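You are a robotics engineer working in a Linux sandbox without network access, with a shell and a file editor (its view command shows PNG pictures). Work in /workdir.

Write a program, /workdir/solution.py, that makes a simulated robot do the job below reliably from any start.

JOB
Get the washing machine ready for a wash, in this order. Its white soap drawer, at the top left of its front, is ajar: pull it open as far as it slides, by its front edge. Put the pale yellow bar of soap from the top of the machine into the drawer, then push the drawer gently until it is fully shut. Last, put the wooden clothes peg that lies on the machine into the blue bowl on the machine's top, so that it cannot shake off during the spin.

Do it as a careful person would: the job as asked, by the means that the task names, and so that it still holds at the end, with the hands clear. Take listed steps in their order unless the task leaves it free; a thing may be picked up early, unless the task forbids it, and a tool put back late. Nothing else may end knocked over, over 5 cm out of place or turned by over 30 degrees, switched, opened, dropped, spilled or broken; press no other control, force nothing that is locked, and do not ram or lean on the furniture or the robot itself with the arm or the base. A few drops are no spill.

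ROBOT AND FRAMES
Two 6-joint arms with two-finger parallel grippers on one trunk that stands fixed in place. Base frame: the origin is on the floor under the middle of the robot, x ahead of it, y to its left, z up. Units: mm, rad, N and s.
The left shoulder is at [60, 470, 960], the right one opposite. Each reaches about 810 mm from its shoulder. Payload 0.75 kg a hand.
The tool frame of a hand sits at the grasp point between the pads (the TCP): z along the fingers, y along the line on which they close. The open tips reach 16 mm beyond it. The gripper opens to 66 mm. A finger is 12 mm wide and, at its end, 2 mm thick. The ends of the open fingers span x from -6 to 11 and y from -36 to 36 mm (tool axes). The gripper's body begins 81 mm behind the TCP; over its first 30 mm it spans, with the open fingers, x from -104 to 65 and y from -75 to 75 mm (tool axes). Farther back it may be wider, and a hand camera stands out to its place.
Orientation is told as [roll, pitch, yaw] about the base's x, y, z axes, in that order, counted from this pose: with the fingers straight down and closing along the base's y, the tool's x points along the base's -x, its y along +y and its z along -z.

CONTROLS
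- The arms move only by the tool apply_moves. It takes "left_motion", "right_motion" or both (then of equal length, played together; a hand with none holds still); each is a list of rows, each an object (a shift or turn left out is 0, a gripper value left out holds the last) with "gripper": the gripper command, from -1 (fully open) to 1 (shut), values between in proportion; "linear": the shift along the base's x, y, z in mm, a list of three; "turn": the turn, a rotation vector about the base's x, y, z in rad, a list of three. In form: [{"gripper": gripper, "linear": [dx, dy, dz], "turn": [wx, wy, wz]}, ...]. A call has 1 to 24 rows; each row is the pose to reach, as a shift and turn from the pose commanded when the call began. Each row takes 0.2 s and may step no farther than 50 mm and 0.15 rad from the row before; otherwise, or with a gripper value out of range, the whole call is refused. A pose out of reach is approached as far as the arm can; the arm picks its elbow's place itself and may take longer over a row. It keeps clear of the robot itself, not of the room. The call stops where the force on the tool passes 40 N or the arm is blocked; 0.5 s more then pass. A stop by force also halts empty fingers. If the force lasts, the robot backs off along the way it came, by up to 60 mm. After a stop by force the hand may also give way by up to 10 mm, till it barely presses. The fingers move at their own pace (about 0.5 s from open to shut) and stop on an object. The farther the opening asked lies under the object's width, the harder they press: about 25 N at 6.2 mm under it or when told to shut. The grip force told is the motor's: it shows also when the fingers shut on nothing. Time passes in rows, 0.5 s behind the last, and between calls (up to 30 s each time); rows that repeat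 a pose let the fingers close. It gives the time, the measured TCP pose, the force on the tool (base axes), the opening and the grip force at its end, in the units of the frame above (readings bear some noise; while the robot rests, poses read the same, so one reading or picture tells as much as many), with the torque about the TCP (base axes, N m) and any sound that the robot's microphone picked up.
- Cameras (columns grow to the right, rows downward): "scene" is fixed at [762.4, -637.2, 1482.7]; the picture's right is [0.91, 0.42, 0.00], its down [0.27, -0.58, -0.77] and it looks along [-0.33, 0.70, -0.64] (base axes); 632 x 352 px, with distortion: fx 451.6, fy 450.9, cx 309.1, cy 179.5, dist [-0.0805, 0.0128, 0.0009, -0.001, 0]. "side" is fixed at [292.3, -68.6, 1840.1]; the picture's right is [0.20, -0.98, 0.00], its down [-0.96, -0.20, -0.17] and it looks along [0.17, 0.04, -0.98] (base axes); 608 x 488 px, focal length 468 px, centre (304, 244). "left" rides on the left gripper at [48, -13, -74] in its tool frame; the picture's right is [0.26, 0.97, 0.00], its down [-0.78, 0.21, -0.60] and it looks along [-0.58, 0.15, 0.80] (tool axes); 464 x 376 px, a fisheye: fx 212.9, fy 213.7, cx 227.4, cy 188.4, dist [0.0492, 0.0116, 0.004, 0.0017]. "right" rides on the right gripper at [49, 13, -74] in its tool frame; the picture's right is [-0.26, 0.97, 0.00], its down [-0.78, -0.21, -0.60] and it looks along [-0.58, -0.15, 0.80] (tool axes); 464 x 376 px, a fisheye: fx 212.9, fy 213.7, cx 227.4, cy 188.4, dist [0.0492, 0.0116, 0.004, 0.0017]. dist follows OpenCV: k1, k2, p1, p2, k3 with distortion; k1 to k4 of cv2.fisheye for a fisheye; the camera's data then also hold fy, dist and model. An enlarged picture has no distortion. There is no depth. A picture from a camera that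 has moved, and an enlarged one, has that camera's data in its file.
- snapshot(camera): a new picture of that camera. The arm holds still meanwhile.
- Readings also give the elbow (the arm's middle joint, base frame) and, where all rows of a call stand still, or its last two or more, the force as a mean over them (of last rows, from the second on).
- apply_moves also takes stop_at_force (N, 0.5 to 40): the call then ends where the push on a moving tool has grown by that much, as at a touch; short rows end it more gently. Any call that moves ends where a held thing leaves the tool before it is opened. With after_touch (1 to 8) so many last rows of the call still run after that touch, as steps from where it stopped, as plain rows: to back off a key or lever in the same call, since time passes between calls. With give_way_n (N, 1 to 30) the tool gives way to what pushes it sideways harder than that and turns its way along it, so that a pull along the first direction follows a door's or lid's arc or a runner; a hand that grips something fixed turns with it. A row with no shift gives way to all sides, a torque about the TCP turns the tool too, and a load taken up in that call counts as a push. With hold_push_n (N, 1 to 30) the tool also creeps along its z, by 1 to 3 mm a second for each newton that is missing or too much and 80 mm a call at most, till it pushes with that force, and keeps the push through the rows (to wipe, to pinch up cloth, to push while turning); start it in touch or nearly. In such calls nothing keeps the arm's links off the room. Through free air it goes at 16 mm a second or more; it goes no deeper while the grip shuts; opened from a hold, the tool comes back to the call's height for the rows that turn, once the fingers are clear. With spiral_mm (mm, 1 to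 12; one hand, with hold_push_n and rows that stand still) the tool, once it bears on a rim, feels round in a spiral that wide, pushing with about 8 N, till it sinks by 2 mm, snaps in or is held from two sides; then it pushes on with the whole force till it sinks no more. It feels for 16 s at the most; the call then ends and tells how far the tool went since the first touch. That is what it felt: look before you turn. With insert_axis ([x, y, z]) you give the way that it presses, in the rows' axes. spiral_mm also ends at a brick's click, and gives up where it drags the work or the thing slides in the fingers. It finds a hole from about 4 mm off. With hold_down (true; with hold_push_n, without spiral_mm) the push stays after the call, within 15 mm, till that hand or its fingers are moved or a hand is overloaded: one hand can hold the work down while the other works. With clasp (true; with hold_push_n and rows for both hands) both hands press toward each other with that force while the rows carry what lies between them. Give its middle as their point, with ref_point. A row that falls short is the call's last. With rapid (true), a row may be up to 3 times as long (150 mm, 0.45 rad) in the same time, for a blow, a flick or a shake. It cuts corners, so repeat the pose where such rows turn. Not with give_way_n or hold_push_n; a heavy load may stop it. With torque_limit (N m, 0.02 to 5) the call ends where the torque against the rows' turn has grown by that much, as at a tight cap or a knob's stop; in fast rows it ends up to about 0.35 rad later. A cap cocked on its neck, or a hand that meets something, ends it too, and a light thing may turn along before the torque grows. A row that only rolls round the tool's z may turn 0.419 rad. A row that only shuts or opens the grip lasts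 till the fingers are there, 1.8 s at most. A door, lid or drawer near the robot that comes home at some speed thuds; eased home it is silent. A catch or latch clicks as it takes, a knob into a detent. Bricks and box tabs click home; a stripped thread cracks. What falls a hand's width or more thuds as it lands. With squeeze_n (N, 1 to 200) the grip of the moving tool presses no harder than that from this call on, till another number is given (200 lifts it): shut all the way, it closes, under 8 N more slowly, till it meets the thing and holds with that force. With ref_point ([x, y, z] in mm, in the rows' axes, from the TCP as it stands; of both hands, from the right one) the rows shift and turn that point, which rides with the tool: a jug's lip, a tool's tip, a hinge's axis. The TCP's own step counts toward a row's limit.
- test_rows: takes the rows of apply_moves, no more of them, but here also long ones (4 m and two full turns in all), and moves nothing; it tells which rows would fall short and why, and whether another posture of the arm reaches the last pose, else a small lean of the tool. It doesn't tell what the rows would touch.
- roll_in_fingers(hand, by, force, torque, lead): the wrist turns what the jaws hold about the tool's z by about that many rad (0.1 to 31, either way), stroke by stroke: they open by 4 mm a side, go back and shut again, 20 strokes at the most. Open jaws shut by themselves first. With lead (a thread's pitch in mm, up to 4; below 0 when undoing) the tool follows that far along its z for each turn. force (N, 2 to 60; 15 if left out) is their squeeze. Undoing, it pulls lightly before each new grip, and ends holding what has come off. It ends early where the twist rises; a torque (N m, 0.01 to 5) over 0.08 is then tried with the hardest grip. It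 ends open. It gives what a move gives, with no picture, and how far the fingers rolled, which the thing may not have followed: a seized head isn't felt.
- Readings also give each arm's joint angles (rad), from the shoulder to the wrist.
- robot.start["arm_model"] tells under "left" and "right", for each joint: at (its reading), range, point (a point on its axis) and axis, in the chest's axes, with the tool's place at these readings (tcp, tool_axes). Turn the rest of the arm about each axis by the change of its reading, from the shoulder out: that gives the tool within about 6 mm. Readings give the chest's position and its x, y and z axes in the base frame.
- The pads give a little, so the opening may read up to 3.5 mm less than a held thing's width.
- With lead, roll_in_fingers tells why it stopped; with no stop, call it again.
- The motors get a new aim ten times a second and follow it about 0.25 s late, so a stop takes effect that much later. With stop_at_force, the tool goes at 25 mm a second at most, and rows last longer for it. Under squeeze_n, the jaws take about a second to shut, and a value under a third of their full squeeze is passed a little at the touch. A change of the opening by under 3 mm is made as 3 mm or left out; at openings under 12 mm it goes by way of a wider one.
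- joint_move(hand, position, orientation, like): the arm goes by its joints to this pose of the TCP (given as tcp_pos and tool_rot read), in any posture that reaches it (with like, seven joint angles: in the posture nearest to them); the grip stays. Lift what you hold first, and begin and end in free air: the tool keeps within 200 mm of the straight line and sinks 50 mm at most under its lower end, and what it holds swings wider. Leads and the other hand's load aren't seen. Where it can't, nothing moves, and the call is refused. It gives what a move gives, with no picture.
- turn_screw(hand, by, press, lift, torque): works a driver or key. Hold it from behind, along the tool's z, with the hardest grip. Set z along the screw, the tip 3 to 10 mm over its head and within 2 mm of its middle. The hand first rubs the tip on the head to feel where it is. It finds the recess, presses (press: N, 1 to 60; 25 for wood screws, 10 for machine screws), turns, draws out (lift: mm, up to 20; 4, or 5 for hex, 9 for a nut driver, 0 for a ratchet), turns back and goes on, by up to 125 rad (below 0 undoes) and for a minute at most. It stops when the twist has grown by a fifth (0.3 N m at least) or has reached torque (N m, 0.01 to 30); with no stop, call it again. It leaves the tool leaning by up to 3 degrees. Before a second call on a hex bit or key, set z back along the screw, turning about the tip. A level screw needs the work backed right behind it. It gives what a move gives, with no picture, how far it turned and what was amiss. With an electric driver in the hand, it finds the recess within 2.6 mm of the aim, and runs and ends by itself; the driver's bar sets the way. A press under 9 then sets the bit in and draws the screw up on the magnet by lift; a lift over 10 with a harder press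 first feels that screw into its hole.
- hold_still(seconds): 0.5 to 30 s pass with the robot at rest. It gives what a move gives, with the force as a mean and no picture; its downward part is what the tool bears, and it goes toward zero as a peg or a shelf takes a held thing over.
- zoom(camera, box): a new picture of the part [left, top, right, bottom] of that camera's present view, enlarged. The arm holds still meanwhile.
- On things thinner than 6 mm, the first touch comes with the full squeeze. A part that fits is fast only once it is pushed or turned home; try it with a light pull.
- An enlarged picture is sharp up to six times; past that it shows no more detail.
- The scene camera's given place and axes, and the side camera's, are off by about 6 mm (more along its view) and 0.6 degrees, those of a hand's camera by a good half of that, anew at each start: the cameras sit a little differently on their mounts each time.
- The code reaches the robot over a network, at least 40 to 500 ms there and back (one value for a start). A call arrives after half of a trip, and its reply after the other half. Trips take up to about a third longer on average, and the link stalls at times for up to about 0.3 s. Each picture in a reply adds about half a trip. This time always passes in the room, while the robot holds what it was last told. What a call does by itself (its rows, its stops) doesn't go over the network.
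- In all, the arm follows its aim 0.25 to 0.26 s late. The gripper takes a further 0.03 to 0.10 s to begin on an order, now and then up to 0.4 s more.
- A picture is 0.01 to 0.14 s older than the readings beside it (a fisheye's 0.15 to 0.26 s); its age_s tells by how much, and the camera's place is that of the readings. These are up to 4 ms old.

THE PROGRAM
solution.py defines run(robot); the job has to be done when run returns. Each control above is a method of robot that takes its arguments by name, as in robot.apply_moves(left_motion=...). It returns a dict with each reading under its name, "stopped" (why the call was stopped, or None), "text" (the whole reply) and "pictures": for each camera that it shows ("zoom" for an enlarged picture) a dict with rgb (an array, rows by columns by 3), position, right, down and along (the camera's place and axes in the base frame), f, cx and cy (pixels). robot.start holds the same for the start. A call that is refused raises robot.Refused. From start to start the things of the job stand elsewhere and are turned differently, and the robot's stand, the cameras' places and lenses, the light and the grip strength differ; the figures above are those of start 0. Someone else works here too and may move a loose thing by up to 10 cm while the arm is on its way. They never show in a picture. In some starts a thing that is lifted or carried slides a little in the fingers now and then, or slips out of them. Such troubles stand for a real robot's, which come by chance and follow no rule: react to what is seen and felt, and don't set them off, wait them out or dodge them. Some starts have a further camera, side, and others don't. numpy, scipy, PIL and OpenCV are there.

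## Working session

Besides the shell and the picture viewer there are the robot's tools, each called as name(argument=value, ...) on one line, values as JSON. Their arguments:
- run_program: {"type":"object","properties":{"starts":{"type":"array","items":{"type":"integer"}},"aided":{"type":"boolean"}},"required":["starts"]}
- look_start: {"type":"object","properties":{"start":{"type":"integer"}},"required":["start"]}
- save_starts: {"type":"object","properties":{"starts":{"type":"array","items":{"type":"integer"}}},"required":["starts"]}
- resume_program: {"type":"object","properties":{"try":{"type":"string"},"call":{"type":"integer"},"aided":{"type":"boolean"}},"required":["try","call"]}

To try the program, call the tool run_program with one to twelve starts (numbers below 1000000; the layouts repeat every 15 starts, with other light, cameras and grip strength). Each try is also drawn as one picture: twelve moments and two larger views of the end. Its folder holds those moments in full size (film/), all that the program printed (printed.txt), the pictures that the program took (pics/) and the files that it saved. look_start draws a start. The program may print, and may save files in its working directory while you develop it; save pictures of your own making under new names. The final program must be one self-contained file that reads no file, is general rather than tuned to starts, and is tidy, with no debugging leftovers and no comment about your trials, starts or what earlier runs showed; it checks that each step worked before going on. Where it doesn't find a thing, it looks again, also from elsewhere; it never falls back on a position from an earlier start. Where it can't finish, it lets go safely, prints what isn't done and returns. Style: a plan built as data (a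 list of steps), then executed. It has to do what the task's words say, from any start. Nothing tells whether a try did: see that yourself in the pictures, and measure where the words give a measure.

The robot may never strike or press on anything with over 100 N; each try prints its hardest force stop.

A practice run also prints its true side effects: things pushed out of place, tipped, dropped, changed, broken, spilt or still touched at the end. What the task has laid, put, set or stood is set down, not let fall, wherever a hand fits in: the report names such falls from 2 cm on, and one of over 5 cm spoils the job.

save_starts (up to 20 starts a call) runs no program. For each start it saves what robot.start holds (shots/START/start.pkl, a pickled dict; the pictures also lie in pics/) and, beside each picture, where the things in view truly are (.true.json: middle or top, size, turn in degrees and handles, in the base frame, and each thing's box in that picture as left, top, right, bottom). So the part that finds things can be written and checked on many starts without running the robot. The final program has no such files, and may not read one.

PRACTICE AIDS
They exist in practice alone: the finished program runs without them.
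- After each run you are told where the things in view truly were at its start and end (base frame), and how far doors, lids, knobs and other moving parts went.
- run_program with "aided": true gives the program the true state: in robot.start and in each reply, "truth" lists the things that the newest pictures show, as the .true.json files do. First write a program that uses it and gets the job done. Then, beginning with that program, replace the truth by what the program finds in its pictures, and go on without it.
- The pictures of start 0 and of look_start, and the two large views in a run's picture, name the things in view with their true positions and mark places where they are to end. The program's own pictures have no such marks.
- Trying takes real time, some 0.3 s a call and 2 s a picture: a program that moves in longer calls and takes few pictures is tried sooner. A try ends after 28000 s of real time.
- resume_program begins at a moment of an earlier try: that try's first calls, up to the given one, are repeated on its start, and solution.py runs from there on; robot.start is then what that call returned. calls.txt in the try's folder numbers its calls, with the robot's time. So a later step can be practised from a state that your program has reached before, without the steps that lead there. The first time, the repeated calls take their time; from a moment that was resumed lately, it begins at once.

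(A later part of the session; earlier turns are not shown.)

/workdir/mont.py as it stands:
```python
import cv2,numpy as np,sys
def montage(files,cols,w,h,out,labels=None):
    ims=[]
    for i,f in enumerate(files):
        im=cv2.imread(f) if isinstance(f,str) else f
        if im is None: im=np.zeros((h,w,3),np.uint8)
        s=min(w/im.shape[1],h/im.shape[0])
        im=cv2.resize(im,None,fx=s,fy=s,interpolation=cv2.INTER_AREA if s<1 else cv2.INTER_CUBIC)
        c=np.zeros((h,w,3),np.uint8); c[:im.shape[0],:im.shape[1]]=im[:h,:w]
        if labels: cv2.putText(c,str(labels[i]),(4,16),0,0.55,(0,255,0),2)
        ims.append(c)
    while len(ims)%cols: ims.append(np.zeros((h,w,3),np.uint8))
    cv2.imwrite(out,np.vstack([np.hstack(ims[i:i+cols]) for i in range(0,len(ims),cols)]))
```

```bash
cd /workdir; cat src/e_world.py src/f_plan.py
```

```text
# ---------------------------------------------------------------- what is known

class World:
    """Where the machine, the drawer, the things and the hands are, kept up to date from pictures.

    One Kalman filter holds the machine's x, y, z and yaw and, for each arm, the offsets of its six
    joint readings and a shift of its tool.
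    """

    PART = {"left": slice(4, 13), "right": slice(13, 22)}
    ARM_SPREAD = (0.012, 0.01, 0.01, 0.04, 0.03, 0.03, 3, 3, 3)
    ARM_DRIFT = np.array([0.002, 0.002, 0.002, 0.012, 0.008, 0.012, 1.5, 1.5, 1.5])

    def __init__(self, arms, pictures):
        self.arms = arms
        self.given_mount = {hand: inverse(forward(hand, arms[hand].joints)) @ picture_pose(pictures[hand]) for hand in HANDS}
        self.mount = dict(self.given_mount)
        self.finger_pictures = {hand: [] for hand in HANDS}
        self.things, self.iron = {}, None
        self.assume(0, 0, 0)

    def assume(self, x, y, yaw):
        """Start afresh from a guess of the machine's place."""
        self.state = np.r_[x, y, 0, yaw, np.zeros(18)]
        self.covariance = np.diag(np.square([25, 25, 1.5, 0.06, *self.ARM_SPREAD * 2]))
        self.last_joints = {hand: self.arms[hand].joints for hand in HANDS}
        self.fixed_cameras = {}
        self.drawer = TRAVEL / 5

    @property
    def machine(self):
        return shift(*self.state[:3]) @ spin("z", self.state[3])

    def tool(self, hand, joints=None):
        """True pose of the tool at these joint readings, by default the present ones."""
        errors = self.state[self.PART[hand]]
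        joints = self.arms[hand].joints if joints is None else joints
        return inverse(self.machine) @ shift(*errors[6:]) @ forward(hand, joints + errors[:6])

    def joints_for(self, hand, tool):
        """Joint readings at which the tool truly has this pose, and the wrist's distance from the shoulder."""
        errors = self.state[self.PART[hand]]
        joints, span = solve(hand, shift(*-errors[6:]) @ self.machine @ tool)
        return joints - errors[:6], span

    def view(self, camera, picture):
        """A view with its camera where it is expected and the arms masked out."""
        view = View(picture, self.fixed_cameras.get(camera, inverse(self.machine) @ picture_pose(picture)))
        if camera in HANDS:
            view.frame = self.tool(camera) @ self.mount[camera]
            for piece in finger_slices(self.arms[camera].opening):
                view.blind |= view.cover(carry(self.tool(camera), piece), 4)
        for hand in set(HANDS) - {camera}:
            chain = [SHOULDERS[hand]] + [frame[:3, 3] for frame in links(hand, self.arms[hand].joints)]
            balls = np.vstack([np.linspace(a, b, 8) for a, b in zip(chain, chain[1:])])
            view.hide_balls(carry(inverse(self.machine), balls), [50] * 16 + [50, 60, 100, 100, 90, 60, 45, 40])
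        return view

    def calibrate_mount(self, hand, picture):
        """Refine the place of a hand's camera from all its pictures of the open fingers."""
        pictures = self.finger_pictures[hand]
        if self.arms[hand].opening > WIDEST - 0.6 and len(pictures) < 8:
            pictures.append(picture["rgb"][..., 0].astype(np.float32))
            red = cv2.GaussianBlur(np.mean(pictures, 0), (0, 0), 0.8)
            mount = shift(*mount_error(View(picture, self.given_mount[hand]), red)) @ self.given_mount[hand]
            shifts = np.arange(len(self.state))[self.PART[hand]][6:]
            self.covariance[shifts, shifts] += length(mount[:3, 3] - self.mount[hand][:3, 3]) ** 2
            self.mount[hand] = mount

    def sensitivity(self, camera, point):
        """How a point riding with the camera shifts and turns in the machine's frame as the state changes."""
        slopes = np.zeros((6, len(self.state)))
        back = self.machine[:3, :3].T
        slopes[:3, :3], slopes[:, 3] = -back, (point[1], -point[0], 0, 0, 0, -1)
        if camera in HANDS:
            tool = self.tool(camera)
            nudged = self.tool(camera, self.arms[camera].joints + 1e-4 * np.eye(6))
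            columns = [np.r_[carry(other @ inverse(tool), point)[0] - point, turn_between(tool, other)] for other in nudged]
            slopes[:, self.PART[camera]] = np.c_[np.transpose(columns) / 1e-4, np.r_[back, np.zeros((3, 3))]]
        return slopes

    def register(self, camera, view, drawer_spread=1.0, drawers=()):
        """Fit the view to the machine's edges and learn from it; returns the fit, or None if it is poor."""
        in_hand = camera in HANDS
        if in_hand:
            joints, part = self.arms[camera].joints, self.PART[camera]
            moved = min(length(joints - self.last_joints[camera]), 1.5)
            self.covariance[part, part] += np.diag(self.ARM_DRIFT ** 2) * (0.05 + moved)
            self.last_joints[camera] = joints
        point = self.tool(camera)[:3, 3] if in_hand else view.eye
        slopes = self.sensitivity(camera, point)
        noise = np.square([0.5] * 3 + [0.004] * 3 if in_hand else [6] * 3 + [0.011] * 3)
        expected = slopes @ self.covariance @ slopes.T + np.diag(noise)
        if camera in self.fixed_cameras:
            expected = np.diag(np.square([1] * 3 + [0.001] * 3))
        covariance = np.diag([0] * 6 + [drawer_spread ** 2]) + np.pad(expected, (0, 1))
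        image = view.colours().min(0)
        reaches = (36, 26, 18, 12, 8, 5, 3, 3) if in_hand else (16, 12, 8, 5, 3, 3)
        fits = [(align(view, image, lambda eye, slide, start=start: machine_outline(eye, start + slide), np.eye(4),
                       shift(*point), covariance, reaches, 0.06), start) for start in (self.drawer, *drawers)]
        fit, start = max(fits, key=lambda pair: (2 * pair[0].found - 1).sum())
        error = -fit.change[:6]
        if fit.found.sum() < 15 or fit.found.mean() < 0.55 or error @ np.linalg.solve(expected, error) > 40:
            return None
        if camera not in self.fixed_cameras:
            gain = self.covariance @ slopes.T @ np.linalg.inv(expected)
            self.state += gain @ error
            self.covariance -= gain @ (expected - fit.covariance[:6, :6]) @ gain.T
        if in_hand:
            view.frame = self.tool(camera) @ self.mount[camera]
        else:
            view.frame = self.fixed_cameras.setdefault(camera, inverse(fit.frame) @ view.frame)
        if shows_drawer(fit):
            self.drawer = float(np.clip(start + fit.change[6], 0, TRAVEL))
        return fit

    def locate_machine(self, pictures):
        """Settle on the guess of the machine's place whose edges fit the pictures best; returns the views that fit."""
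        def trial(guess):
            self.assume(*guess)
            pairs = []
            for camera in cameras:
                view = self.view(camera, pictures[camera])
                pairs.append((view, self.register(camera, view, 8)))
            return [(view, fit) for view, fit in pairs if fit]

        cameras = sorted(pictures, key=lambda camera: (camera in HANDS, camera != "side"))
        self.assume(0, 0, 0)
        guesses = guess_machine([self.view(camera, pictures[camera]) for camera in cameras])
        best = max(guesses, key=lambda guess: sum((2 * fit.found - 1) @ (1 + 2 * fit.slides) for _, fit in trial(guess)))
        pairs = trial(best)
        return [view for view, _ in pairs] if len(pairs) > 1 and any(shows_drawer(fit) for _, fit in pairs) else []

    def spot(self, views, name, supports=(ON_TOP,), sizes=None):
        """Look for a thing and note the sighting that the views agree on best, of those the sharpest."""
        sightings = [(*find_thing(view, name, size, supports), view) for view in views for size in sizes or SIZES[name]]
        sightings = [sighting for sighting in sightings if sighting[1] and not self.at_iron(sighting[0].frame)]

        def backing(sighting):
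            thing, _, view = sighting
            agreed = sum(quality for other, quality, _ in sightings
                         if other.size == thing.size and length((other.frame - thing.frame)[:3, 3]) < 22)
            return agreed + 0.4 * (thing.size == SOAP) + 0.05 * view.focal[0] / length(thing.frame[:3, 3] - view.eye)

        if sightings:
            thing = max(sightings, key=backing)[0]
            self.things[name] = thing._replace(frame=level(thing.frame)) if thing.frame[2, 2] > 0.995 else thing
        return bool(sightings)

    def at_iron(self, frame):
        return self.iron is not None and frame[0, 3] > self.iron[0, 0] - 20 and self.iron[0, 1] - 20 < frame[1, 3] < self.iron[1, 1] + 20

    def spot_iron(self, views):
        extents = np.array([extent for extent in map(find_iron, views) if extent is not None])
        if len(extents):
            self.iron = np.array([extents[:, 0].min(0), extents[:, 1].max(0)])


def shows_drawer(fit):
    return fit is not None and fit.slides.sum() >= 12 and fit.found[fit.slides].mean() > 0.6


def level(frame):
    return shift(*frame[:3, 3]) @ spin("z", np.arctan2(frame[1, 0], frame[0, 0]))


# ---------------------------------------------------------------- planning

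UP = np.array([0, 0, 1.0])
HAND_BOXES = (((-30, -75, -115), (30, 75, -81)), ((-110, -25, -150), (-30, 25, -84)),
              ((25, -33, -105), (68, 33, -66)), ((-35, -35, -230), (35, 35, -115)))
FURNITURE = (((0, -WIDTH, 0), (DEPTH, 0, TOP)), (DIAL.low, DIAL.high),
             ((-30, -1300, 0), (600, -625, 875)), ((50, -1300, 0), (600, -690, 1100)))
DRAWER_PARTS = (Box((-2, -213, 727), (16.5, -2.5, 821), 0, True), LIP,
                Box((16.5, SOAP_BAY[1], 735), (230, -10, 812), 0, True),
                Box((16.5, -197.5, 735), (230, SOAP_BAY[0], 812), 0, True))
JOINT_LIMITS = np.array([(-3, -1.2, 0.2, -1.4, 0.3, -2.9), (3, 1.75, 2.6, 1.4, 2.1, 2.9)])
RELAY_COST = 1.5

# opening: of the fingers as they approach; gap: under their tips; roll, skew: the most that they may be off square.
Handling = namedtuple("Handling", "opening gap roll skew offset")
HANDLING = {"soap": Handling(WIDEST, 9, 0.36, 0.16, 9), "peg": Handling(34, 0, 0.2, 0.5, 14)}


def hand_pose(x, y, z, yaw=0, lean=0, roll=0):
    """The tool with its fingertips at a point. It points down, then by lean along its yaw and by roll to the left."""
    return shift(x, y, z) @ spin("z", yaw) @ spin("y", -lean) @ spin("x", roll) @ DOWN @ shift(*-TIP)


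def edge_points(low, high, spacing):
    grid = np.stack(combinations(*(np.linspace(a, b, 2 + int((b - a) / spacing)) for a, b in zip(low, high))), 1)
    return grid[((grid == low) | (grid == high)).sum(1) > 1]


def thing_points(thing):
    """Points on a thing's edges."""
    half = np.divide(thing.size, 2) - 0.5 * CHAMFER[thing.name]
    return edge_points(-half, half, 20)


def hand_points(opening):
    fingers = np.unique(np.vstack(finger_slices(opening)), axis=0)
    return np.vstack([fingers] + [edge_points(*box, 25) for box in HAND_BOXES])


def box_distance(points, low, high):
    excess = np.maximum(low - points, points - high)
    return length(np.maximum(excess, 0)) + np.minimum(excess.max(-1), 0)


def bowl_floor(radius):
    """Height of the bowl's inside at this distance from its middle."""
    return TOP + 49 - np.sqrt(np.maximum(42 ** 2 - np.maximum(radius - 22, 0) ** 2, 0))


def bowl_distance(points, bowl):
    radius, height = length(points[..., :2] - bowl.frame[:2, 3]), points[..., 2]
    outside = length(np.maximum(np.stack([radius - BOWL_RADIUS, height - TOP - BOWL_HEIGHT], -1), 0))
    hollow = 42 - np.hypot(np.maximum(radius - 22, 0), np.maximum(TOP + 49 - height, 0))
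    return np.where(hollow > 0, np.hypot(hollow, outside), np.where(outside > 0, outside, -3))


def gaps(world, points, ignore):
    """How far points are from the nearest obstacle; ignore names things, the "drawer" or the "furniture"."""
    boxes = [(inverse(world.machine), *TABLE)]
    if "furniture" not in ignore:
        boxes += [(np.eye(4), *box) for box in FURNITURE]
    if "drawer" not in ignore:
        boxes += [(np.eye(4), *slid(part, world.drawer)) for part in DRAWER_PARTS]
    if world.iron is not None:
        boxes += [(np.eye(4), (*world.iron[0] + inset, TOP), (*world.iron[1] - inset, TOP + height))
                  for inset, height in ((0, IRON_HEIGHT / 2), (25, IRON_HEIGHT))]
    things = [thing for name, thing in world.things.items() if name not in ignore]
    boxes += [(thing.frame, -np.divide(thing.size, 2) - 4, np.divide(thing.size, 2) + 4)
              for thing in things if thing.name != "bowl"]
    flat = points.reshape(-1, 3)
    nearest = np.full(len(flat), 40.0)
    for frame, low, high in boxes:
        hull = carry(frame, corners(low, high))
        near = np.flatnonzero(((flat > hull.min(0) - 40) & (flat < hull.max(0) + 40)).all(1))
        nearest[near] = np.minimum(nearest[near], box_distance(carry(inverse(frame), flat[near]), low, high))
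    for bowl in (thing for thing in things if thing.name == "bowl"):
        nearest = np.minimum(nearest, bowl_distance(flat, bowl))
    return nearest.reshape(points.shape[:-1])


def crowding(world, tools, points, ignore=(), spare=0):
    """Cost of tool poses for coming near obstacles; points far from the fingertips need more room."""
    lever = length(points - TIP)
    wanted = np.minimum(0.2 * np.maximum(lever - abs(points[:, 1]) * (points[:, 2] > -20), 0), 12 + 0.06 * lever) + spare
    room = gaps(world, carry(tools, points), ignore)
    return (np.maximum(wanted - room, 0).max(-1) / 6) ** 2 + 3 * np.maximum(-1 - room.min(-1), 0)


def strain(world, hand, tools):
    """Cost of tool poses for stretching the arm; infinite where it cannot take them."""
    joints, span = world.joints_for(hand, tools)
    possible = ((joints > JOINT_LIMITS[0]) & (joints < JOINT_LIMITS[1])).all(-1) & (span < LONGEST - 2)
    return np.where(possible, (np.maximum(span - 555, 0) / 25) ** 2 + 0.02 * joints[..., 5] ** 2, np.inf)


def cheapest(costs, surcharge, limit=12.0):
    """Index and total cost of the best choice; surcharge(indices) is worked out only for promising ones."""
    order = np.argsort(costs)
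    best, first, size = None, 0, 8
    while first < len(order) and costs[order[first]] < limit:
        chosen = order[first:first + size]
        chosen = chosen[costs[chosen] < limit]
        totals = costs[chosen] + surcharge(chosen)
        if totals.min() < limit:
            best, limit = chosen[totals.argmin()], totals.min()
        first, size = first + size, min(2 * size, 128)
    return best, np.inf if best is None else limit


def best_sequence(world, sequences, costs, opening, ignore):
    """The hand and the sequence of tool poses that suit best."""
    points = hand_points(opening)
    totals = np.concatenate([costs + strain(world, hand, sequences).max(1) for hand in HANDS])
    best, _ = cheapest(totals, lambda chosen: crowding(world, sequences[chosen % len(costs)], points, ignore).max(1), 30)
    if best is None:
        raise Trouble("no hand can get at the drawer")
    return HANDS[best // len(costs)], sequences[best % len(costs)]


def plan_pull(world):
    """Poses that put one finger behind the drawer's front and pull it out: look, above, in, upright, end."""
    side, y, lean, tilt = combinations((-1, 1), (-46, -68, -90, -133, -176), (-0.3, -0.15, 0, 0.15, 0.3), (0.3, 0.4))
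    back = PANEL.high[0] - world.drawer
    x, z = back + 10.5 - 22 * np.cos(tilt), 804 - 22 * np.sin(tilt)
    sequences = np.stack([hand_pose(*place, side * np.pi / 2, lean, -side * angle) for place, angle in (
        ((x - 15, y, z + 95), tilt), ((x, y, z + 42), tilt), ((x, y, z), tilt),
        ((back - 32, y, 803), 0.05), ((PANEL.low[0] + 9 - TRAVEL, y, 803), 0.05))], 1)
    costs = 4 * lean ** 2 + 3 * (tilt - 0.3) + 0.3 * (y != -68)
    return best_sequence(world, sequences, costs, 44, ("drawer", "furniture"))


def plan_push(world):
    """Poses that push the drawer's front with the shut fingers: above, before it, nearly home, home."""
    y, yaw, first, last = combinations((-50, -107, -165), np.linspace(-0.9, 0.9, 7), (0.15, 0.35, 0.55), (0.55, 0.7))
    front = PANEL.low[0] - 4
    first = last + (first - last) * min(world.drawer / 120, 1)
    sequences = np.stack([hand_pose(front - away, y, z, yaw, lean) for away, z, lean in (
        (world.drawer + 18, 890, first), (world.drawer + 18, 803, first), (15, 803, last), (0, 803, last))], 1)
    costs = 0.5 * yaw ** 2 + 0.1 * (y != -107) + abs(last - first)
    return best_sequence(world, sequences, costs, 0, ("drawer",))


def plan_drawer_view(world, hand):
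    """A tool pose whose camera looks down past the top's front edge on the drawer."""
    y, yaw, lean = combinations((-60, -110, -160), np.linspace(-1.6, 1.6, 9), (0, 0.2, 0.4, 0.6))
    tools = hand_pose(0, y, 925, yaw, lean)
    tools = shift(x=5 - (tools @ world.mount[hand])[:, 0, 3]) @ tools
    costs = strain(world, hand, tools) + lean + 0.5 * np.cos(yaw)
    return tools[np.argmin(costs + crowding(world, tools, hand_points(WIDEST)))]


def grips(thing):
    """Tool poses in the frame of a thing that lies on a level place, and their costs."""
    handling = HANDLING[thing.name]
    lean, roll, offset = combinations(np.linspace(-1.05, 1.05, 15), np.linspace(-1, 1, 5 if thing.name == "soap" else 3),
                                      (-1, 0, 1))
    tools = hand_pose(offset * handling.offset, 0, 0, 0, lean, roll * handling.roll)
    lowest = carry(tools, np.vstack(finger_slices(handling.opening)))[..., 2].min(1)
    gap = max(handling.gap, thing.size[2] - 26) * (1 - 0.5 * abs(roll))
    return shift(z=gap - lowest - thing.size[2] / 2) @ tools, 0.5 * lean ** 2 + 2 * roll ** 2 + 0.2 * offset ** 2


def soap_rests(world, soap):
    """Poses of the soap on the floor of its bay, and their costs."""
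    x, side, tilt, roll = combinations((-110, -92), (-1, 1), np.linspace(-0.5, 0.5, 11), (-0.15, 0, 0.15))
    frames = shift(x, np.mean(SOAP_BAY)) @ spin("z", side * np.pi / 2) @ spin("y", tilt) @ spin("x", roll)
    lowest = carry(frames, vertices(soap))[..., 2].min(1)
    return shift(z=TRAY_FLOOR - lowest) @ frames, (tilt / 0.25) ** 2 + 20 * roll ** 2


def peg_rests(world, peg):
    """Poses of the peg on the bowl's inside or just above it, and their costs."""
    places = np.vstack([np.zeros(3), ring(18, 0, 8)])
    place, yaw, tilt, lift = combinations(range(9), np.radians(np.arange(0, 360, 20)), np.linspace(-0.9, 0.9, 7), (0, 10, 20))
    frames = pose(position=places[place]) @ spin("z", yaw) @ spin("y", tilt)
    points = carry(frames, corners(-np.divide(peg.size, 2), np.divide(peg.size, 2)))
    height = (bowl_floor(length(points[..., :2])) - points[..., 2]).max(1) + lift
    costs = ((height - TOP - 12) / 15) ** 2 + 0.15 * (place > 0) + 0.03 * lift
    return (shift(*world.things["bowl"].frame[:2, 3], height) @ frames)[costs < 6], costs[costs < 6]


def relay_rests(world, thing):
    """Free poses on the top, from where the thing can be taken anew; the second half are the first turned round."""
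    x, y = combinations((45, 70, 100, 135), -np.arange(45, 400, 30))
    room = gaps(world, np.stack([x, y, np.full(x.shape, TOP + 10)], 1)[:, None] + ring(45, 0, 12), (thing.name, "furniture"))
    bowl = length(np.stack([x, y], 1) - world.things["bowl"].frame[:2, 3])
    yaw, place = combinations(np.radians(np.arange(0, 360, 22.5)), np.flatnonzero((room.min(1) > 12) & (bowl > 130)))
    return shift(x[place], y[place], TOP + thing.size[2] / 2) @ spin("z", yaw)


class Transfer:
    """Chooses how to take a thing and where to put it: at its goal, or on the top for a better grip."""

    def __init__(self, world, name, relay_cost):
        self.world, self.name, self.size = world, name, world.things[name].size
        thing = world.things[name]
        self.grips, self.grip_costs = grips(thing)
        self.holding = hand_points(thing.size[1] + 8)
        self.relays = relay_rests(world, thing)
        self.relay_costs = np.full(len(self.relays), np.inf)
        goals = {"soap": soap_rests, "peg": peg_rests}[name](world, thing)
        self.onward = {hand: np.array([self.best_of(hand, grip, *goals)[1] for grip in self.grips]) for hand in HANDS}
        if len(self.relays):
            clear = crowding(world, shift(100, -WIDTH / 2, TOP + self.size[2] / 2) @ self.grips, self.holding,
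                             tuple(world.things))
            there = {hand: clear + strain(world, hand, self.relays[:, None] @ self.grips) for hand in HANDS}
            for _ in range(2):
                costs = np.min([(there[hand] + self.grip_costs + self.onward[hand]).min(1) for hand in HANDS], 0)
                self.relay_costs = relay_cost + np.minimum(costs, np.roll(costs, len(costs) // 2))
                for hand in HANDS:
                    self.onward[hand] = np.minimum(self.onward[hand], (there[hand] + self.relay_costs[:, None]).min(0))

    def best_of(self, hand, grip, rests, costs):
        tools = rests @ grip
        best, cost = cheapest(costs + strain(self.world, hand, tools),
                              lambda chosen: crowding(self.world, tools[chosen], self.holding, (self.name,)))
        return None if best is None else rests[best], cost

    def best_rest(self, hand, grip, near=None):
        """Where to put the thing as it is held, if need be close to a pose, and whether that is its goal."""
        goals = {"soap": soap_rests, "peg": peg_rests}[self.name](self.world, self.world.things[self.name])
        choices = []
        for rests, costs in (goals, (self.relays, self.relay_costs)):
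            if near is not None:
                costs = costs + (length(rests[:, :3, 3] - near[:3, 3]) / 50) ** 2 + 2 * length(rests[:, :3, 0] - near[:3, 0]) ** 2
            choices.append(self.best_of(hand, grip, rests, costs))
        final = choices[0][1] <= choices[1][1]
        if choices[not final][0] is None:
            raise Trouble(f"the {self.name} cannot be put anywhere as it is held")
        return choices[not final][0], final

    def best_pick(self):
        """The hand, the turn about the thing's upright axis and the grip with which to take it."""
        world, handling = self.world, HANDLING[self.name]
        flip, skew, grip = combinations((0, np.pi), np.linspace(-1, 1, 5), range(len(self.grips)))
        turns = spin("z", flip + skew * handling.skew)
        tools = world.things[self.name].frame @ turns @ self.grips[grip]
        costs = np.concatenate([0.8 * skew ** 2 + (self.grip_costs + self.onward[hand])[grip] + strain(world, hand, tools)
                                for hand in HANDS])
        approach, points = shift(z=np.array([0, -25, -60])), hand_points(handling.opening)
        best, self.cost = cheapest(costs, lambda chosen: crowding(
            world, tools[chosen % len(tools), None] @ approach, points, (self.name,)).max(1), 25)
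        if best is None:
            raise Trouble(f"no hand can take the {self.name} where it lies")
        return HANDS[best // len(tools)], turns[best % len(tools)], self.grips[grip[best % len(tools)]]
```

```bash
cd /workdir; cat src/g_move.py src/h_job.py src/z_dev.py
```

```text
# ---------------------------------------------------------------- moving and looking

FREE, CARRY, NEAR, CREEP = 28, 16, 8, 3  # mm a row


def perch(hand, x=300, y=350, z=1150):
    """A base-frame pose out of the way, from where the hand's camera overlooks the space ahead."""
    side = 1 if hand == "left" else -1
    return hand_pose(x, side * y, z, -side * np.arctan2(y + 20, 700 - x), 0.6)


class Worker:
    """Moves the hands through the world and takes pictures of it."""

    def __init__(self, robot):
        self.robot = robot
        self.arms = {hand: Arm(robot, hand) for hand in HANDS}
        self.world = World(self.arms, robot.start["pictures"])
        self.cameras = list(robot.start["pictures"])
        self.hand = None  # the one at work; the other stays parked
        self.held = None  # the thing in it, with its frame given in the tool frame

    @property
    def tool(self):
        return self.world.tool(self.hand)

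    def path(self, hand, start, target, speed):
        """Joint path on which the tool goes straight and turns as the joints would, easing in and out."""
        ends = np.array([start, self.world.joints_for(hand, target)[0]])
        places = forward(hand, ends)[:, :3, 3]
        rows = max(length(places[1] - places[0]), 250 * abs(ends[1] - ends[0]).max()) / speed
        pace = np.ones(int(rows) + 2)
        pace[[0, -1]] = 0.5
        share = (np.cumsum(pace) / pace.sum())[:, None]
        tools = forward(hand, ends[0] + share * (ends[1] - ends[0]))
        tools[:, :3, 3] = places[0] + share * (places[1] - places[0])
        return solve(hand, tools)[0]

    def route(self, stops, speed):
        path = [self.arms[self.hand].aim]
        for stop in stops:
            leg = self.path(self.hand, path[-1], stop, speed)
            if abs(leg[-1] - path[-1]).max() > 0.003 or (stop is stops[-1] and len(path) == 1):
                path += list(leg)
        return np.array(path[1:])

    def holds(self, thing):
        return -6 < self.arms[self.hand].opening - thing.size[1] < 8

    def run(self, path, touching=False):
        """Follow a path; joint friction alone can stop a stretched arm, so it goes on after a first stop."""
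        arm = self.arms[self.hand]
        for _ in range(2):
            stopped = arm.follow(path, touching)
            if self.held and not self.holds(self.held):
                name, self.held = self.held.name, None
                raise Trouble(f"the {name} slipped out of the fingers")
            if not stopped or touching:
                return stopped
            nearest = length(forward(self.hand, path)[:, :3, 3] - forward(self.hand, arm.joints)[:3, 3]).argmin()
            path = path[min(nearest + 1, len(path) - 1):]
        raise Trouble(f"the {self.hand} arm was stopped: {stopped}")

    def glide(self, target, speed, touching=False):
        return self.run(self.route([target], speed), touching)

    def miss(self, target):
        """From the tool to the target, or to as near to it as the arm reaches."""
        return self.world.tool(self.hand, self.world.joints_for(self.hand, target)[0])[:3, 3] - self.tool[:3, 3]

    def descend(self, target, way=-UP, press=0):
        """Get in line with a pose, go in to it in short stages as long as nothing is in the way, and press down."""
        for _ in range(3):
            distance = (target - self.tool)[:3, 3] @ way
            if length(self.miss(shift(*-distance * way) @ target)) < 3 and length(turn_between(self.tool, target)) < 0.04:
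                break
            self.glide(shift(*(3 - distance) * way) @ target, NEAR)
        distance = (target - self.tool)[:3, 3] @ way
        for left in np.linspace(distance, 0, int(abs(distance) / 24) + 2)[1:]:
            stage = shift(*-left * way) @ target
            pressing = left == 0 and press > 0
            stopped = self.glide(shift(z=-press * pressing) @ stage, NEAR * (0.6 if pressing else 1), touching=pressing)
            if stopped or self.miss(stage) @ way > (12 if pressing else 7):
                raise Trouble(f"the {self.hand} hand met something on its way in")

    def rise(self, height):
        self.glide(shift(z=height) @ self.tool, NEAR * 1.5)

    def travel(self, target, via=()):
        """Go to a pose by the lowest way that keeps clear of everything."""
        points, ignore = hand_points(self.arms[self.hand].opening), ()
        if self.held:
            points, ignore = np.vstack([points, carry(self.held.frame, thing_points(self.held))]), (self.held.name,)
        start, best = self.tool, (np.inf, None)
        for height in (0, 900, 925, 950, 980, 1020, 1060, 1110):
            stops = [shift(z=max(height - stop[2, 3], 0)) @ stop for stop in (start, *via, target)]
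            path = self.route(stops + [target], CARRY if self.held else FREE)
            costs = crowding(self.world, self.world.tool(self.hand, path), points, ignore, spare=12)
            cost = max(costs.max() - max(costs[0], costs[-1]), 0) + 0.05 * costs.sum() + 0.0002 * height
            if cost < best[0] - 0.1:
                best = cost, path
        self.run(best[1])

    def use(self, hand):
        """Park the hand at work, unless it is this one, and work with this one."""
        if self.hand not in (None, hand):
            self.travel(inverse(self.world.machine) @ perch(self.hand))
        self.hand = hand

    def set_fingers(self, opening):
        if abs(self.arms[self.hand].opening - opening) > 1:
            self.arms[self.hand].grip(opening)

    def picture(self, camera):
        picture = self.robot.snapshot(camera=camera)["pictures"][camera]
        if camera in HANDS:
            self.world.calibrate_mount(camera, picture)
        return picture

    def look(self, camera, drawer_spread=1.0, drawers=()):
        """A new view, fitted to the machine, and that fit; a held thing is measured in it and masked."""
        view = self.world.view(camera, self.picture(camera))
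        if self.held and camera == self.hand:
            self.measure_held(view)
        return view, self.world.register(camera, view, drawer_spread, drawers)

    def measure_held(self, view):
        """Find how the held thing sits between the fingertips, about which it may swing."""
        tool, tint = self.tool, tints(view)[self.held.name]
        fits = [fit_thing(view, tint, self.held._replace(frame=tool @ shift(*TIP) @ spin("y", swing) @ shift(*-TIP) @ self.held.frame),
                          tool @ shift(*TIP), (5, 1.5, 5, 0.1, 0.15, 0.08), 10) for swing in (0, -0.25, 0.25)]
        thing, quality = max(fits, key=lambda fit: fit[1])
        if quality > 0.6:
            self.held = thing._replace(frame=inverse(tool) @ thing.frame)
        view.blind |= view.cover(carry(tool @ self.held.frame, vertices(self.held)), 8)


# ---------------------------------------------------------------- the job

PERCHES = ((300, 350, 1150), (330, 250, 1120), (250, 440, 1200))
LOOKOUTS = ((380, 180, 1070), (430, 40, 1060))
INWARD = np.array([1.0, 0, 0])


class Job(Worker):
    """The steps of the job. Each one checks its result and raises Trouble if it has to be tried again."""

    def survey(self):
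        world = self.world
        for place in PERCHES:
            for self.hand in HANDS:
                self.glide(inverse(world.machine) @ perch(self.hand, *place), FREE)
            self.hand = None
            views = world.locate_machine({camera: self.picture(camera) for camera in self.cameras})
            if views:
                world.spot_iron(views)
                for name in SIZES:
                    world.spot(views, name, sizes=SIZES[name][:1])
                return
        raise Trouble("the machine is not to be seen")

    # The drawer.

    def gauge_drawer(self, *likely):
        """Measure how far the drawer is open with the hand's camera, from a second place if need be."""
        for step in (None, (-20, 0, 30), (45, 0, 0)):
            if step:
                self.glide(shift(*step) @ self.tool, CARRY)
            view, fit = self.look(self.hand, 6, likely)
            if shows_drawer(fit):
                return view
        raise Trouble("the drawer is not to be seen")

    def press_home(self, goal, way, patience):
        """Creep along the way until a catch clicks, or the tool has stalled at the goal for so many steps."""
        arm, stalls = self.arms[self.hand], 0
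        arm.clicked = False
        for beyond in range(-11, 44, 4):
            before = self.tool[:3, 3]
            stopped = self.glide(shift(*way * beyond) @ goal, CREEP, touching=True)
            stalls = stalls + 1 if (self.tool[:3, 3] - before) @ way < 1.2 else 0
            if (arm.clicked or stopped or stalls >= patience) and self.miss(goal) @ way < 7:
                break
        self.glide(shift(*2 * way) @ self.tool, NEAR, touching=True)

    def slide(self, target):
        """Move the drawer along with the tool."""
        if all(self.glide(target, NEAR, touching=True) for _ in range(3)):
            raise Trouble("the drawer does not slide")

    def open_drawer(self):
        world = self.world
        hand, poses = plan_pull(world)
        self.use(hand)
        self.set_fingers(WIDEST)
        self.travel(poses[0])
        view = self.gauge_drawer(TRAVEL / 5, TRAVEL * 0.6, TRAVEL)
        if world.drawer > TRAVEL - 3:
            return
        world.spot([view], "soap", sizes=[SOAP])
        hand, (_, above, inside, upright, end) = plan_pull(world)
        self.use(hand)
        self.set_fingers(44)
        self.travel(above)
        self.look(hand)
        self.descend(inside)
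        self.glide(upright, NEAR / 2, touching=True)
        self.set_fingers(0)
        if not 12 < self.arms[hand].opening < 32:
            raise Trouble("the fingers missed the drawer's front")
        self.slide(shift(x=15) @ end)
        self.press_home(end, -INWARD, 2)
        world.drawer = min(PANEL.low[0] + 9 - self.tool[0, 3], TRAVEL)
        self.set_fingers(44)
        self.rise(45)
        self.set_fingers(WIDEST)
        self.travel(shift(x=70, z=55) @ self.tool)
        self.gauge_drawer()
        if world.drawer < TRAVEL - 5:
            raise Trouble("the drawer is not fully open")
        world.drawer = TRAVEL

    def shut_drawer(self):
        world = self.world
        self.world.things.pop("soap", None)
        hand, (above, before, nearly, home) = plan_push(world)
        self.use(hand)
        self.set_fingers(WIDEST)
        self.travel(shift(z=30) @ above)
        self.look(hand, 4)
        self.set_fingers(0)
        hand, (above, before, nearly, home) = plan_push(world)
        self.use(hand)
        self.set_fingers(0)
        self.travel(above)
        self.descend(before)
        self.slide(nearly)
        self.press_home(home, INWARD, 5)
        world.drawer = max(home[0, 3] - self.tool[0, 3], 0)
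        self.glide(shift(x=-25, z=20) @ self.tool, NEAR)
        self.rise(70)
        self.set_fingers(WIDEST)
        self.travel(plan_drawer_view(world, hand))
        self.gauge_drawer()
        if world.drawer > 4:
            raise Trouble("the drawer is not fully shut")
        world.drawer = 0

    # The loose things.

    def supports(self, name):
        """Where a thing may lie, with its goal last."""
        world = self.world
        if name == "soap":
            x, y = (PANEL.high[0] - world.drawer, 0), (TRAY.low[1], TRAY.high[1])
            return ON_TOP, Support(TRAY.high[2], x, y, 0.1), Support(TRAY_FLOOR, x, y, 0.15)
        if name == "peg" and "bowl" in world.things:
            return ON_TOP, Support(TOP + 10, *(world.things["bowl"].frame[:2, 3, None] + (-45, 45)), 0.15)
        return ON_TOP,

    def find(self, name):
        """Look for a thing with all cameras, and from further places until it is seen."""
        lookouts = [(hand, place) for place in (PERCHES[0], *LOOKOUTS) for hand in HANDS]
        for hand, place in [(None, None)] + [pair for pair in lookouts if pair[1] != PERCHES[0] or pair[0] == self.hand]:
            if hand and self.held and hand != self.hand:
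                continue
            if hand:
                self.use(hand)
                self.travel(inverse(self.world.machine) @ perch(hand, *place))
            views = [view for view, fit in map(self.look, self.cameras) if fit]
            if self.world.spot(views, name, self.supports(name)):
                return
        raise Trouble(f"the {name} is not to be seen")

    def watch(self, name, view=None):
        """Look at a thing from close by; tells whether it still lies as it did."""
        world, known = self.world, self.world.things[name]
        x, y = known.frame[:2, 3, None] + (-130, 130)
        nearby = [support._replace(x=np.clip(support.x, *x), y=np.clip(support.y, *y)) for support in self.supports(name)]
        if not world.spot([view or self.look(self.hand)[0]], name, nearby, [known.size]):
            self.find(name)
            return False
        seen = world.things[name]
        if (seen.frame @ inverse(known.frame))[0, 0] < 0:
            seen = world.things[name] = seen._replace(frame=seen.frame @ spin("z", np.pi))
        turned = name != "bowl" and length(turn_between(known.frame, seen.frame)) > 0.25
        return length(seen.frame[:3, 3] - known.frame[:3, 3]) < 18 and seen.size == known.size and not turned

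    def pick(self, transfer):
        """Take the thing as planned; tells whether it did, which it does not if the thing lies otherwise."""
        world, name = self.world, transfer.name
        hand, turn, grip = transfer.best_pick()
        self.use(hand)
        self.set_fingers(WIDEST)
        self.travel(world.things[name].frame @ turn @ grip @ shift(z=-70))
        if not self.watch(name):
            return False
        self.set_fingers(HANDLING[name].opening)
        self.glide(world.things[name].frame @ turn @ grip @ shift(z=-34), NEAR)
        if not self.watch(name):
            return False
        thing = world.things[name]
        tool = thing.frame @ turn @ grip
        self.descend(tool, tool[:3, 2], press=4 * (name == "peg"))
        self.set_fingers(0)
        if not self.holds(thing):
            raise Trouble(f"the fingers missed the {name}")
        self.held = thing._replace(frame=inverse(grip))
        self.rise(30)
        self.look(hand)
        return True

    def put_down(self, transfer):
        """Set the held thing down at its goal or, for a better grip, on the top; tells whether at its goal."""
        world, name = self.world, transfer.name
        for _ in range(4):
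            rest, final = transfer.best_rest(self.hand, inverse(self.held.frame))
            height = {"soap": 95, "peg": 60}[name] if final else 30
            hover = shift(z=height) @ rest @ inverse(self.held.frame)
            over_edge = final and name == "soap" and self.tool[0, 3] > 0
            self.travel(hover, [shift(x=-rest[0, 3], z=40) @ hover] * bool(over_edge))
            view, _ = self.look(self.hand, 3)
            if not (final and name == "peg") or self.watch("bowl", view):
                break
        else:
            raise Trouble("the bowl does not stay in its place")
        rest, still_final = transfer.best_rest(self.hand, inverse(self.held.frame), near=rest)
        self.descend(rest @ inverse(self.held.frame), press=3)
        world.things[name], self.held = self.held._replace(frame=rest), None
        self.set_fingers(min(world.things[name].size[1] + 16, WIDEST))
        self.rise(height + 10)
        self.set_fingers(WIDEST)
        return final

    def at_goal(self, name):
        x, y, z = self.world.things[name].frame[:3, 3]
        if name == "soap":
            return z < TRAY.high[2] - 30
        return length(self.world.things["bowl"].frame[:2, 3] - (x, y)) < 50

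    def bring(self, name):
        """Bring the soap into the drawer or the peg into the bowl."""
        world = self.world
        for needed in ("bowl", name):
            if needed not in world.things:
                self.find(needed)
        for relays in range(8):
            if not self.held and self.at_goal(name):
                return
            transfer = Transfer(world, name, RELAY_COST + 0.3 * relays)
            if self.held or self.pick(transfer):
                self.put_down(transfer)
                self.watch(name)
        raise Trouble(f"the {name} did not get to its place")

    # Clearing up.

    def back_off(self):
        """Let go of the drawer, if that is held, and take the hand up and clear."""
        if self.hand:
            if not self.held and self.tool[2, 3] < TOP + 60:
                self.glide(self.tool, NEAR, touching=True)
                self.set_fingers(min(self.arms[self.hand].opening + 16, WIDEST))
            self.rise(max(TOP + 80 - self.tool[2, 3], 0))

    def recover(self, name=None):
        self.back_off()
        if name and not self.held:
            self.set_fingers(WIDEST)
            self.find(name)

    def finish(self):
        """Set down on the top what is still held, and park."""
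        self.back_off()
        if self.held:
            transfer = Transfer(self.world, self.held.name, -np.inf)
            self.put_down(transfer)
        self.use(None)


Step = namedtuple("Step", "text action things tries")
PLAN = [
    Step("find the machine and the things on it", Job.survey, (), 2),
    Step("pull the soap drawer fully open", Job.open_drawer, (), 4),
    Step("put the soap into the drawer", Job.bring, ("soap",), 7),
    Step("push the drawer shut", Job.shut_drawer, (), 4),
    Step("put the peg into the bowl", Job.bring, ("peg",), 7),
]


def carry_out(job, step):
    for attempt in range(step.tries):
        try:
            if attempt:
                job.recover(*step.things)
            step.action(job, *step.things)
            return True
        except (Trouble, job.robot.Refused) as trouble:
            print(f"{step.text}: {trouble}")
    return False


def run(robot):
    job = Job(robot)
    left_to_do = list(PLAN)
    while left_to_do and carry_out(job, left_to_do[0]):
        print("done:", left_to_do.pop(0).text)
    for step in left_to_do:
        print("NOT done:", step.text)
    if not carry_out(job, Step("let go and park the hands", Job.finish, (), 3)):
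        print("NOT done: let go and park the hands")


# ================================================================ development only
import pickle, time, sys
np.set_printoptions(suppress=True, precision=1, linewidth=220)
NAMES = {'soap': 'home-made soap bar', 'peg': 'clothes peg', 'bowl': 'bowl'}
class Spy:
    def __init__(s, robot):
        s.r, s.Refused, s.start = robot, robot.Refused, robot.start
        s.th = {t['name']: t for t in robot.start.get('truth', [])}; s.n = 0; s.t = 0; s.log = []; s.out = open('dev.txt', 'w'); s.last = {}
        d = s.th.get('washing machine soap drawer'); s.M = None
        if d:
            R = spin('z', np.arctan2(-d['axis'][1], -d['axis'][0])); h = np.array(d['handles'][0], float); h[2] = 0
            s.M = shift(*h) @ R @ shift(64 + d['now'] - 40, 107.5, 0)
    def say(s, *a): print(f'[{s.n} t{s.t:.0f}]', *a, file=s.out, flush=True)
    def got(s, r):
        s.n += 1; s.t = r.get('t', s.t)
        for t in r.get('truth', []): s.th[t['name']] = t
        return r
    def apply_moves(s, **k):
        r = s.got(s.r.apply_moves(**k)); s.last = r
        extra = [l for l in r['text'].split('\n') if 'sound' in l.lower() or 'heard' in l.lower()]
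        if r['stopped'] or extra: s.say('STOP' if r['stopped'] else '', r['stopped'], extra, {k: v for k, v in r.items() if 'hear' in k or 'sound' in k})
        return r
    def snapshot(s, **k): return s.got(s.r.snapshot(**k))
    def true(s, n):
        t = s.th.get(NAMES[n])
        return None if t is None or s.M is None else inverse(s.M) @ shift(*t['centre']) @ spin('z', np.radians(t['yaw']))
def _yaw(T): return np.degrees(np.arctan2(T[1, 0], T[0, 0]))
def _ang(G):
    y, l, r = Rotation.from_matrix((G @ inverse(DOWN))[:3, :3]).as_euler('ZYX'); return f'y{y:.2f} l{-l:.2f} r{r:.2f}'
def _wrap(cls, name, after):
    f = getattr(cls, name)
    def g(self, *a, **k):
        out = f(self, *a, **k); after(self, out, *a, **k); return out
    setattr(cls, name, g)
def _terr(t):
    T = SPY.true(t.name)
    return '' if T is None else f'err {t.frame[:3, 3] - T[:3, 3]} {(_yaw(t.frame) - _yaw(T) + 90) % 180 - 90:.0f} tilt {SPY.th[NAMES[t.name]].get("tilt")}'
def _look(j, out, c, *a, **k):
    v, f = out; w = j.world; E = inverse(SPY.M) @ w.machine if SPY.M is not None else np.eye(4)
    SPY.say('look', c, f'{f.found.sum()}/{len(f.found)} sl {f.found[f.slides].sum()}/{f.slides.sum()} ch {f.change[:3]} {np.degrees(f.change[3:6])}' if f else 'NOFIT',
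            f'd {w.drawer:.1f}/{SPY.th.get("washing machine soap drawer", {}).get("now")}')
    if j.held and c == j.hand:
        SPY.say('   held', _ang(inverse(j.held.frame)), carry(inverse(j.held.frame), TIP)[0], _terr(j.held._replace(frame=j.tool @ j.held.frame)))
def _picture(j, p, c):
    import copy as cp
    w = cp.copy(j.world); st = {k: cp.deepcopy(v) for k, v in w.__dict__.items() if k not in ('arms', 'finger_pictures', 'things')}
    SPY.log.append(dict(n=SPY.n, camera=c, picture=p, world=st, things={k: tuple(v) for k, v in w.things.items()}, held=j.held and tuple(j.held), hand=j.hand,
                        arms={h: (a.joints, a.opening) for h, a in j.arms.items()}, truth=dict(SPY.th), M=SPY.M))
def _spot(w, ok, views, name, *a, **k):
    SPY.say('spot', name, len(views), (w.things[name].frame[:3, 3], w.things[name].size, _terr(w.things[name])) if ok else 'NOT FOUND')
def _glide(j, out, target, speed, touching=False):
    SPY.say('  glide', j.hand[0], target[:3, 3], 'miss', j.miss(target), 'T' if touching else '', 'F', np.array(SPY.last.get(j.hand + '_force')))
def _travel(j, out, target, via=()): SPY.say('travel', j.hand, target[:3, 3], _ang(target), 'miss', j.miss(target), f'span {j.world.joints_for(j.hand, target)[1]:.0f}')
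_wrap(Worker, 'look', _look); _wrap(Worker, 'picture', _picture); _wrap(World, 'spot', _spot); _wrap(Worker, 'glide', _glide); _wrap(Worker, 'travel', _travel)
_wrap(Arm, 'grip', lambda a, out, o: SPY.say('grip', o, '->', a.opening))
_wrap(World, 'locate_machine', lambda w, out, p: SPY.say('locate', len(out), w.state[:3], f'{np.degrees(w.state[3]):.1f}', None if SPY.M is None else SPY.M[:2, 3], f'd {w.drawer:.1f}'))
_wrap(Transfer, 'best_pick', lambda t, out: SPY.say('PICK', t.name, out[0], f'cost {t.cost:.1f} turn {_yaw(out[1]):.0f}', _ang(out[2]), carry(out[2], TIP)[0]))
_wrap(Transfer, 'best_rest', lambda t, out, h, g, **k: SPY.say('REST', out[1], out[0][:3, 3], f'tilt {np.degrees(np.arccos(out[0][2, 2])):.0f}', _ang(out[0] @ g)))
_run, _print = run, print
def print(*a, **k):
    _print(*a, **k)
    if 'file' not in k: SPY.say('###', *a)
def run(robot):
    global SPY
    SPY = Spy(robot)
    try: _run(SPY)
    finally: pickle.dump(SPY.log, open('log.pkl', 'wb'))
```

```bash
cd /workdir; cat dv; cat tp.py; cat t6.py; ls runs | tail -20
```

```text
#!/bin/sh
# dv RUN FROM TO [egrep -v pattern]
awk -v a=$2 -v b=$3 '{n=substr($1,2)+0; if(n>=a&&n<=b)print}' runs/$1*/dev.txt | grep -Ev "${4:-^XXX}" | sed 's/  */ /g; s/\[ /[/g; s/ \]/]/g; s/ t[0-9]*\]/]/; s/(array(//; s/(70.0, 50.0, 35.0)/S/; s/(72.0, 12.0, 10.0)//; s/(140.0, 140.0, 53.0)//; s/stopped in row//' | cut -c1-150
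# offline helpers
import pickle,json,glob,time,sys
exec(''.join(open(f).read() for f in sorted(glob.glob('/workdir/src/[a-y]_*.py'))))
from mont import montage
import geo,trk
np.set_printoptions(suppress=True,precision=1,linewidth=220)
def MF(s): return pose(*trk.MF(s))
def reading(st,h): return pose(Rotation.from_euler('xyz',st[h+'_tool_rot']).as_matrix(),st[h+'_tcp_pos'])@DOWN
def draw(view,P,col,im=None,z=2):
    if im is None:
        im=cv2.resize(np.ascontiguousarray(view.rgb.astype(np.uint8)[:,:,::-1]),None,fx=z,fy=z,interpolation=cv2.INTER_CUBIC); im[cv2.resize(view.blind,None,fx=z,fy=z)>0]//=2
    for p in view.project(P): cv2.circle(im,(int(np.clip((p[0]+.5)*z,-99,9999)),int(np.clip((p[1]+.5)*z,-99,9999))),2,col,-1)
    return im
NAMES={'soap':'home-made soap bar','peg':'clothes peg','bowl':'bowl'}
def true_pose(th,n,M):
    t=th[NAMES[n]]; return inverse(M)@shift(*t['centre'])@spin('z',np.radians(t['yaw']))
class Fake:
    def __init__(s,st): s.start=st
def world_from(st):
    r=Fake(st); arms={h:Arm(r,h) for h in HANDS}; return World(arms,st['pictures'])
def yaw_of(T): return np.degrees(np.arctan2(T[1,0],T[0,0]))
def terr(thing,T):
    return np.r_[thing.frame[:2,3]-T[:2,3],(yaw_of(thing.frame)-yaw_of(T)+90)%180-90 if thing.name!='bowl' else 0]
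class FA:
    def __init__(s,j,o): s.joints,s.opening=j,o
def logged(e):
    import copy as cp
    w=World.__new__(World); w.__dict__.update(cp.deepcopy(e['world'])); w.arms={h:FA(*a) for h,a in e['arms'].items()}
    w.things={k:Thing(*v) for k,v in e['things'].items()}; w.finger_pictures={h:[] for h in HANDS}
    return w
def load(run): return pickle.load(open(glob.glob(f'/workdir/runs/{run}*/log.pkl')[0],'rb'))
def show(run,ns,out='view/a.png',cols=3,z=2):
    ims=[];lab=[]
    for e in load(run):
        if e['n'] not in ns: continue
        w=logged(e); v=w.view(e['camera'],e['picture'])
        if e['held']: 
            t=Thing(*e['held']); v.blind|=v.cover(carry(w.tool(e['hand'])@t.frame,thing_points(t)),8)
        f=w.register(e['camera'],v,6)
        P,T,O,S=machine_outline(v.eye,w.drawer); im=draw(v,P,(0,0,255),z=z)
        ims.append(im); lab.append(f"{e['n']} "+(f'{f.found.sum()}/{len(f.found)}' if f else 'nofit'))
    montage(ims,cols,620,500,out,lab)
def prep(e):
    w=logged(e); v=w.view(e['camera'],e['picture'])
    b=v.blind.copy()
    if e['held'] and e['camera']==e['hand']:
        t=Thing(*e['held']); v.blind|=v.cover(carry(w.tool(e['hand'])@t.frame,thing_points(t)),8)
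    f=w.register(e['camera'],v,2); v.blind=b
    return w,v,f
def crop_thing(e,name,half=110,z=2):
    w,v,f=prep(e); T=true_pose(e['truth'],name,e['M']); u=v.project(T[:3,3][None])[0].astype(int)
    t=np.clip(tints(v)[name]*170,0,255).astype(np.uint8)
    a=np.ascontiguousarray(v.rgb.astype(np.uint8)[:,:,::-1]); b=cv2.cvtColor(t,cv2.COLOR_GRAY2BGR); b[v.blind>0,0]=120
    u=np.clip(u,0,[v.rgb.shape[1],v.rgb.shape[0]])
    cut=lambda im: np.pad(im,((half,half),(half,half),(0,0)))[u[1]:u[1]+2*half,u[0]:u[0]+2*half]
    return np.vstack([cut(a),cut(b)])
exec(open('tp.py').read())
name=sys.argv[1]; good=[];bad=[];miss=[];ims=[];lab=[]
for run in sys.argv[2:]:
    for e in load(run):
        if e['camera']!=e['hand'] or (e['held'] and e['held'][0]==name) or NAMES[name] not in e['truth']: continue
        T=true_pose(e['truth'],name,e['M']); w=logged(e); eye=(w.tool(e['hand'])@w.mount[e['hand']])[:3,3]
        if length(T[:3,3]-eye)>240 or (name=='soap' and T[2,3]<800 and w.drawer<150): continue
        w,v,f=prep(e)
        if not v.sees(T[:3,3][None]).all(): continue
        class J: world=w
        sup=Job.supports(J,name); t,q=find_thing(v,name,SIZES[name][0],sup)
        if q and length((t.frame-T)[:3,3])<16: good.append([*(t.frame-T)[:3,3],terr(t,T)[2],q])
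        else:
            (bad if q else miss).append((run[4:],e['n'])); ims.append(crop_thing(e,name,80)); lab.append(f"{run[9:]}:{e['n']} {q:.1f}")
good=np.array(good); print(name,len(good),good.mean(0),good.std(0),abs(good).max(0),'bad',bad,'miss',miss)
if ims: montage(ims[:16],8,160,320,f'view/{name}.png',lab)
005_start14
005_start3
006_start3
007_start14
007_start3
008_start3
009_start2
009_start5
009_start9
010_start2
011_start0
011_start19
011_start2
011_start6
012_start6
013_start6
014_start0
014_start1
014_start3
014_start5
```

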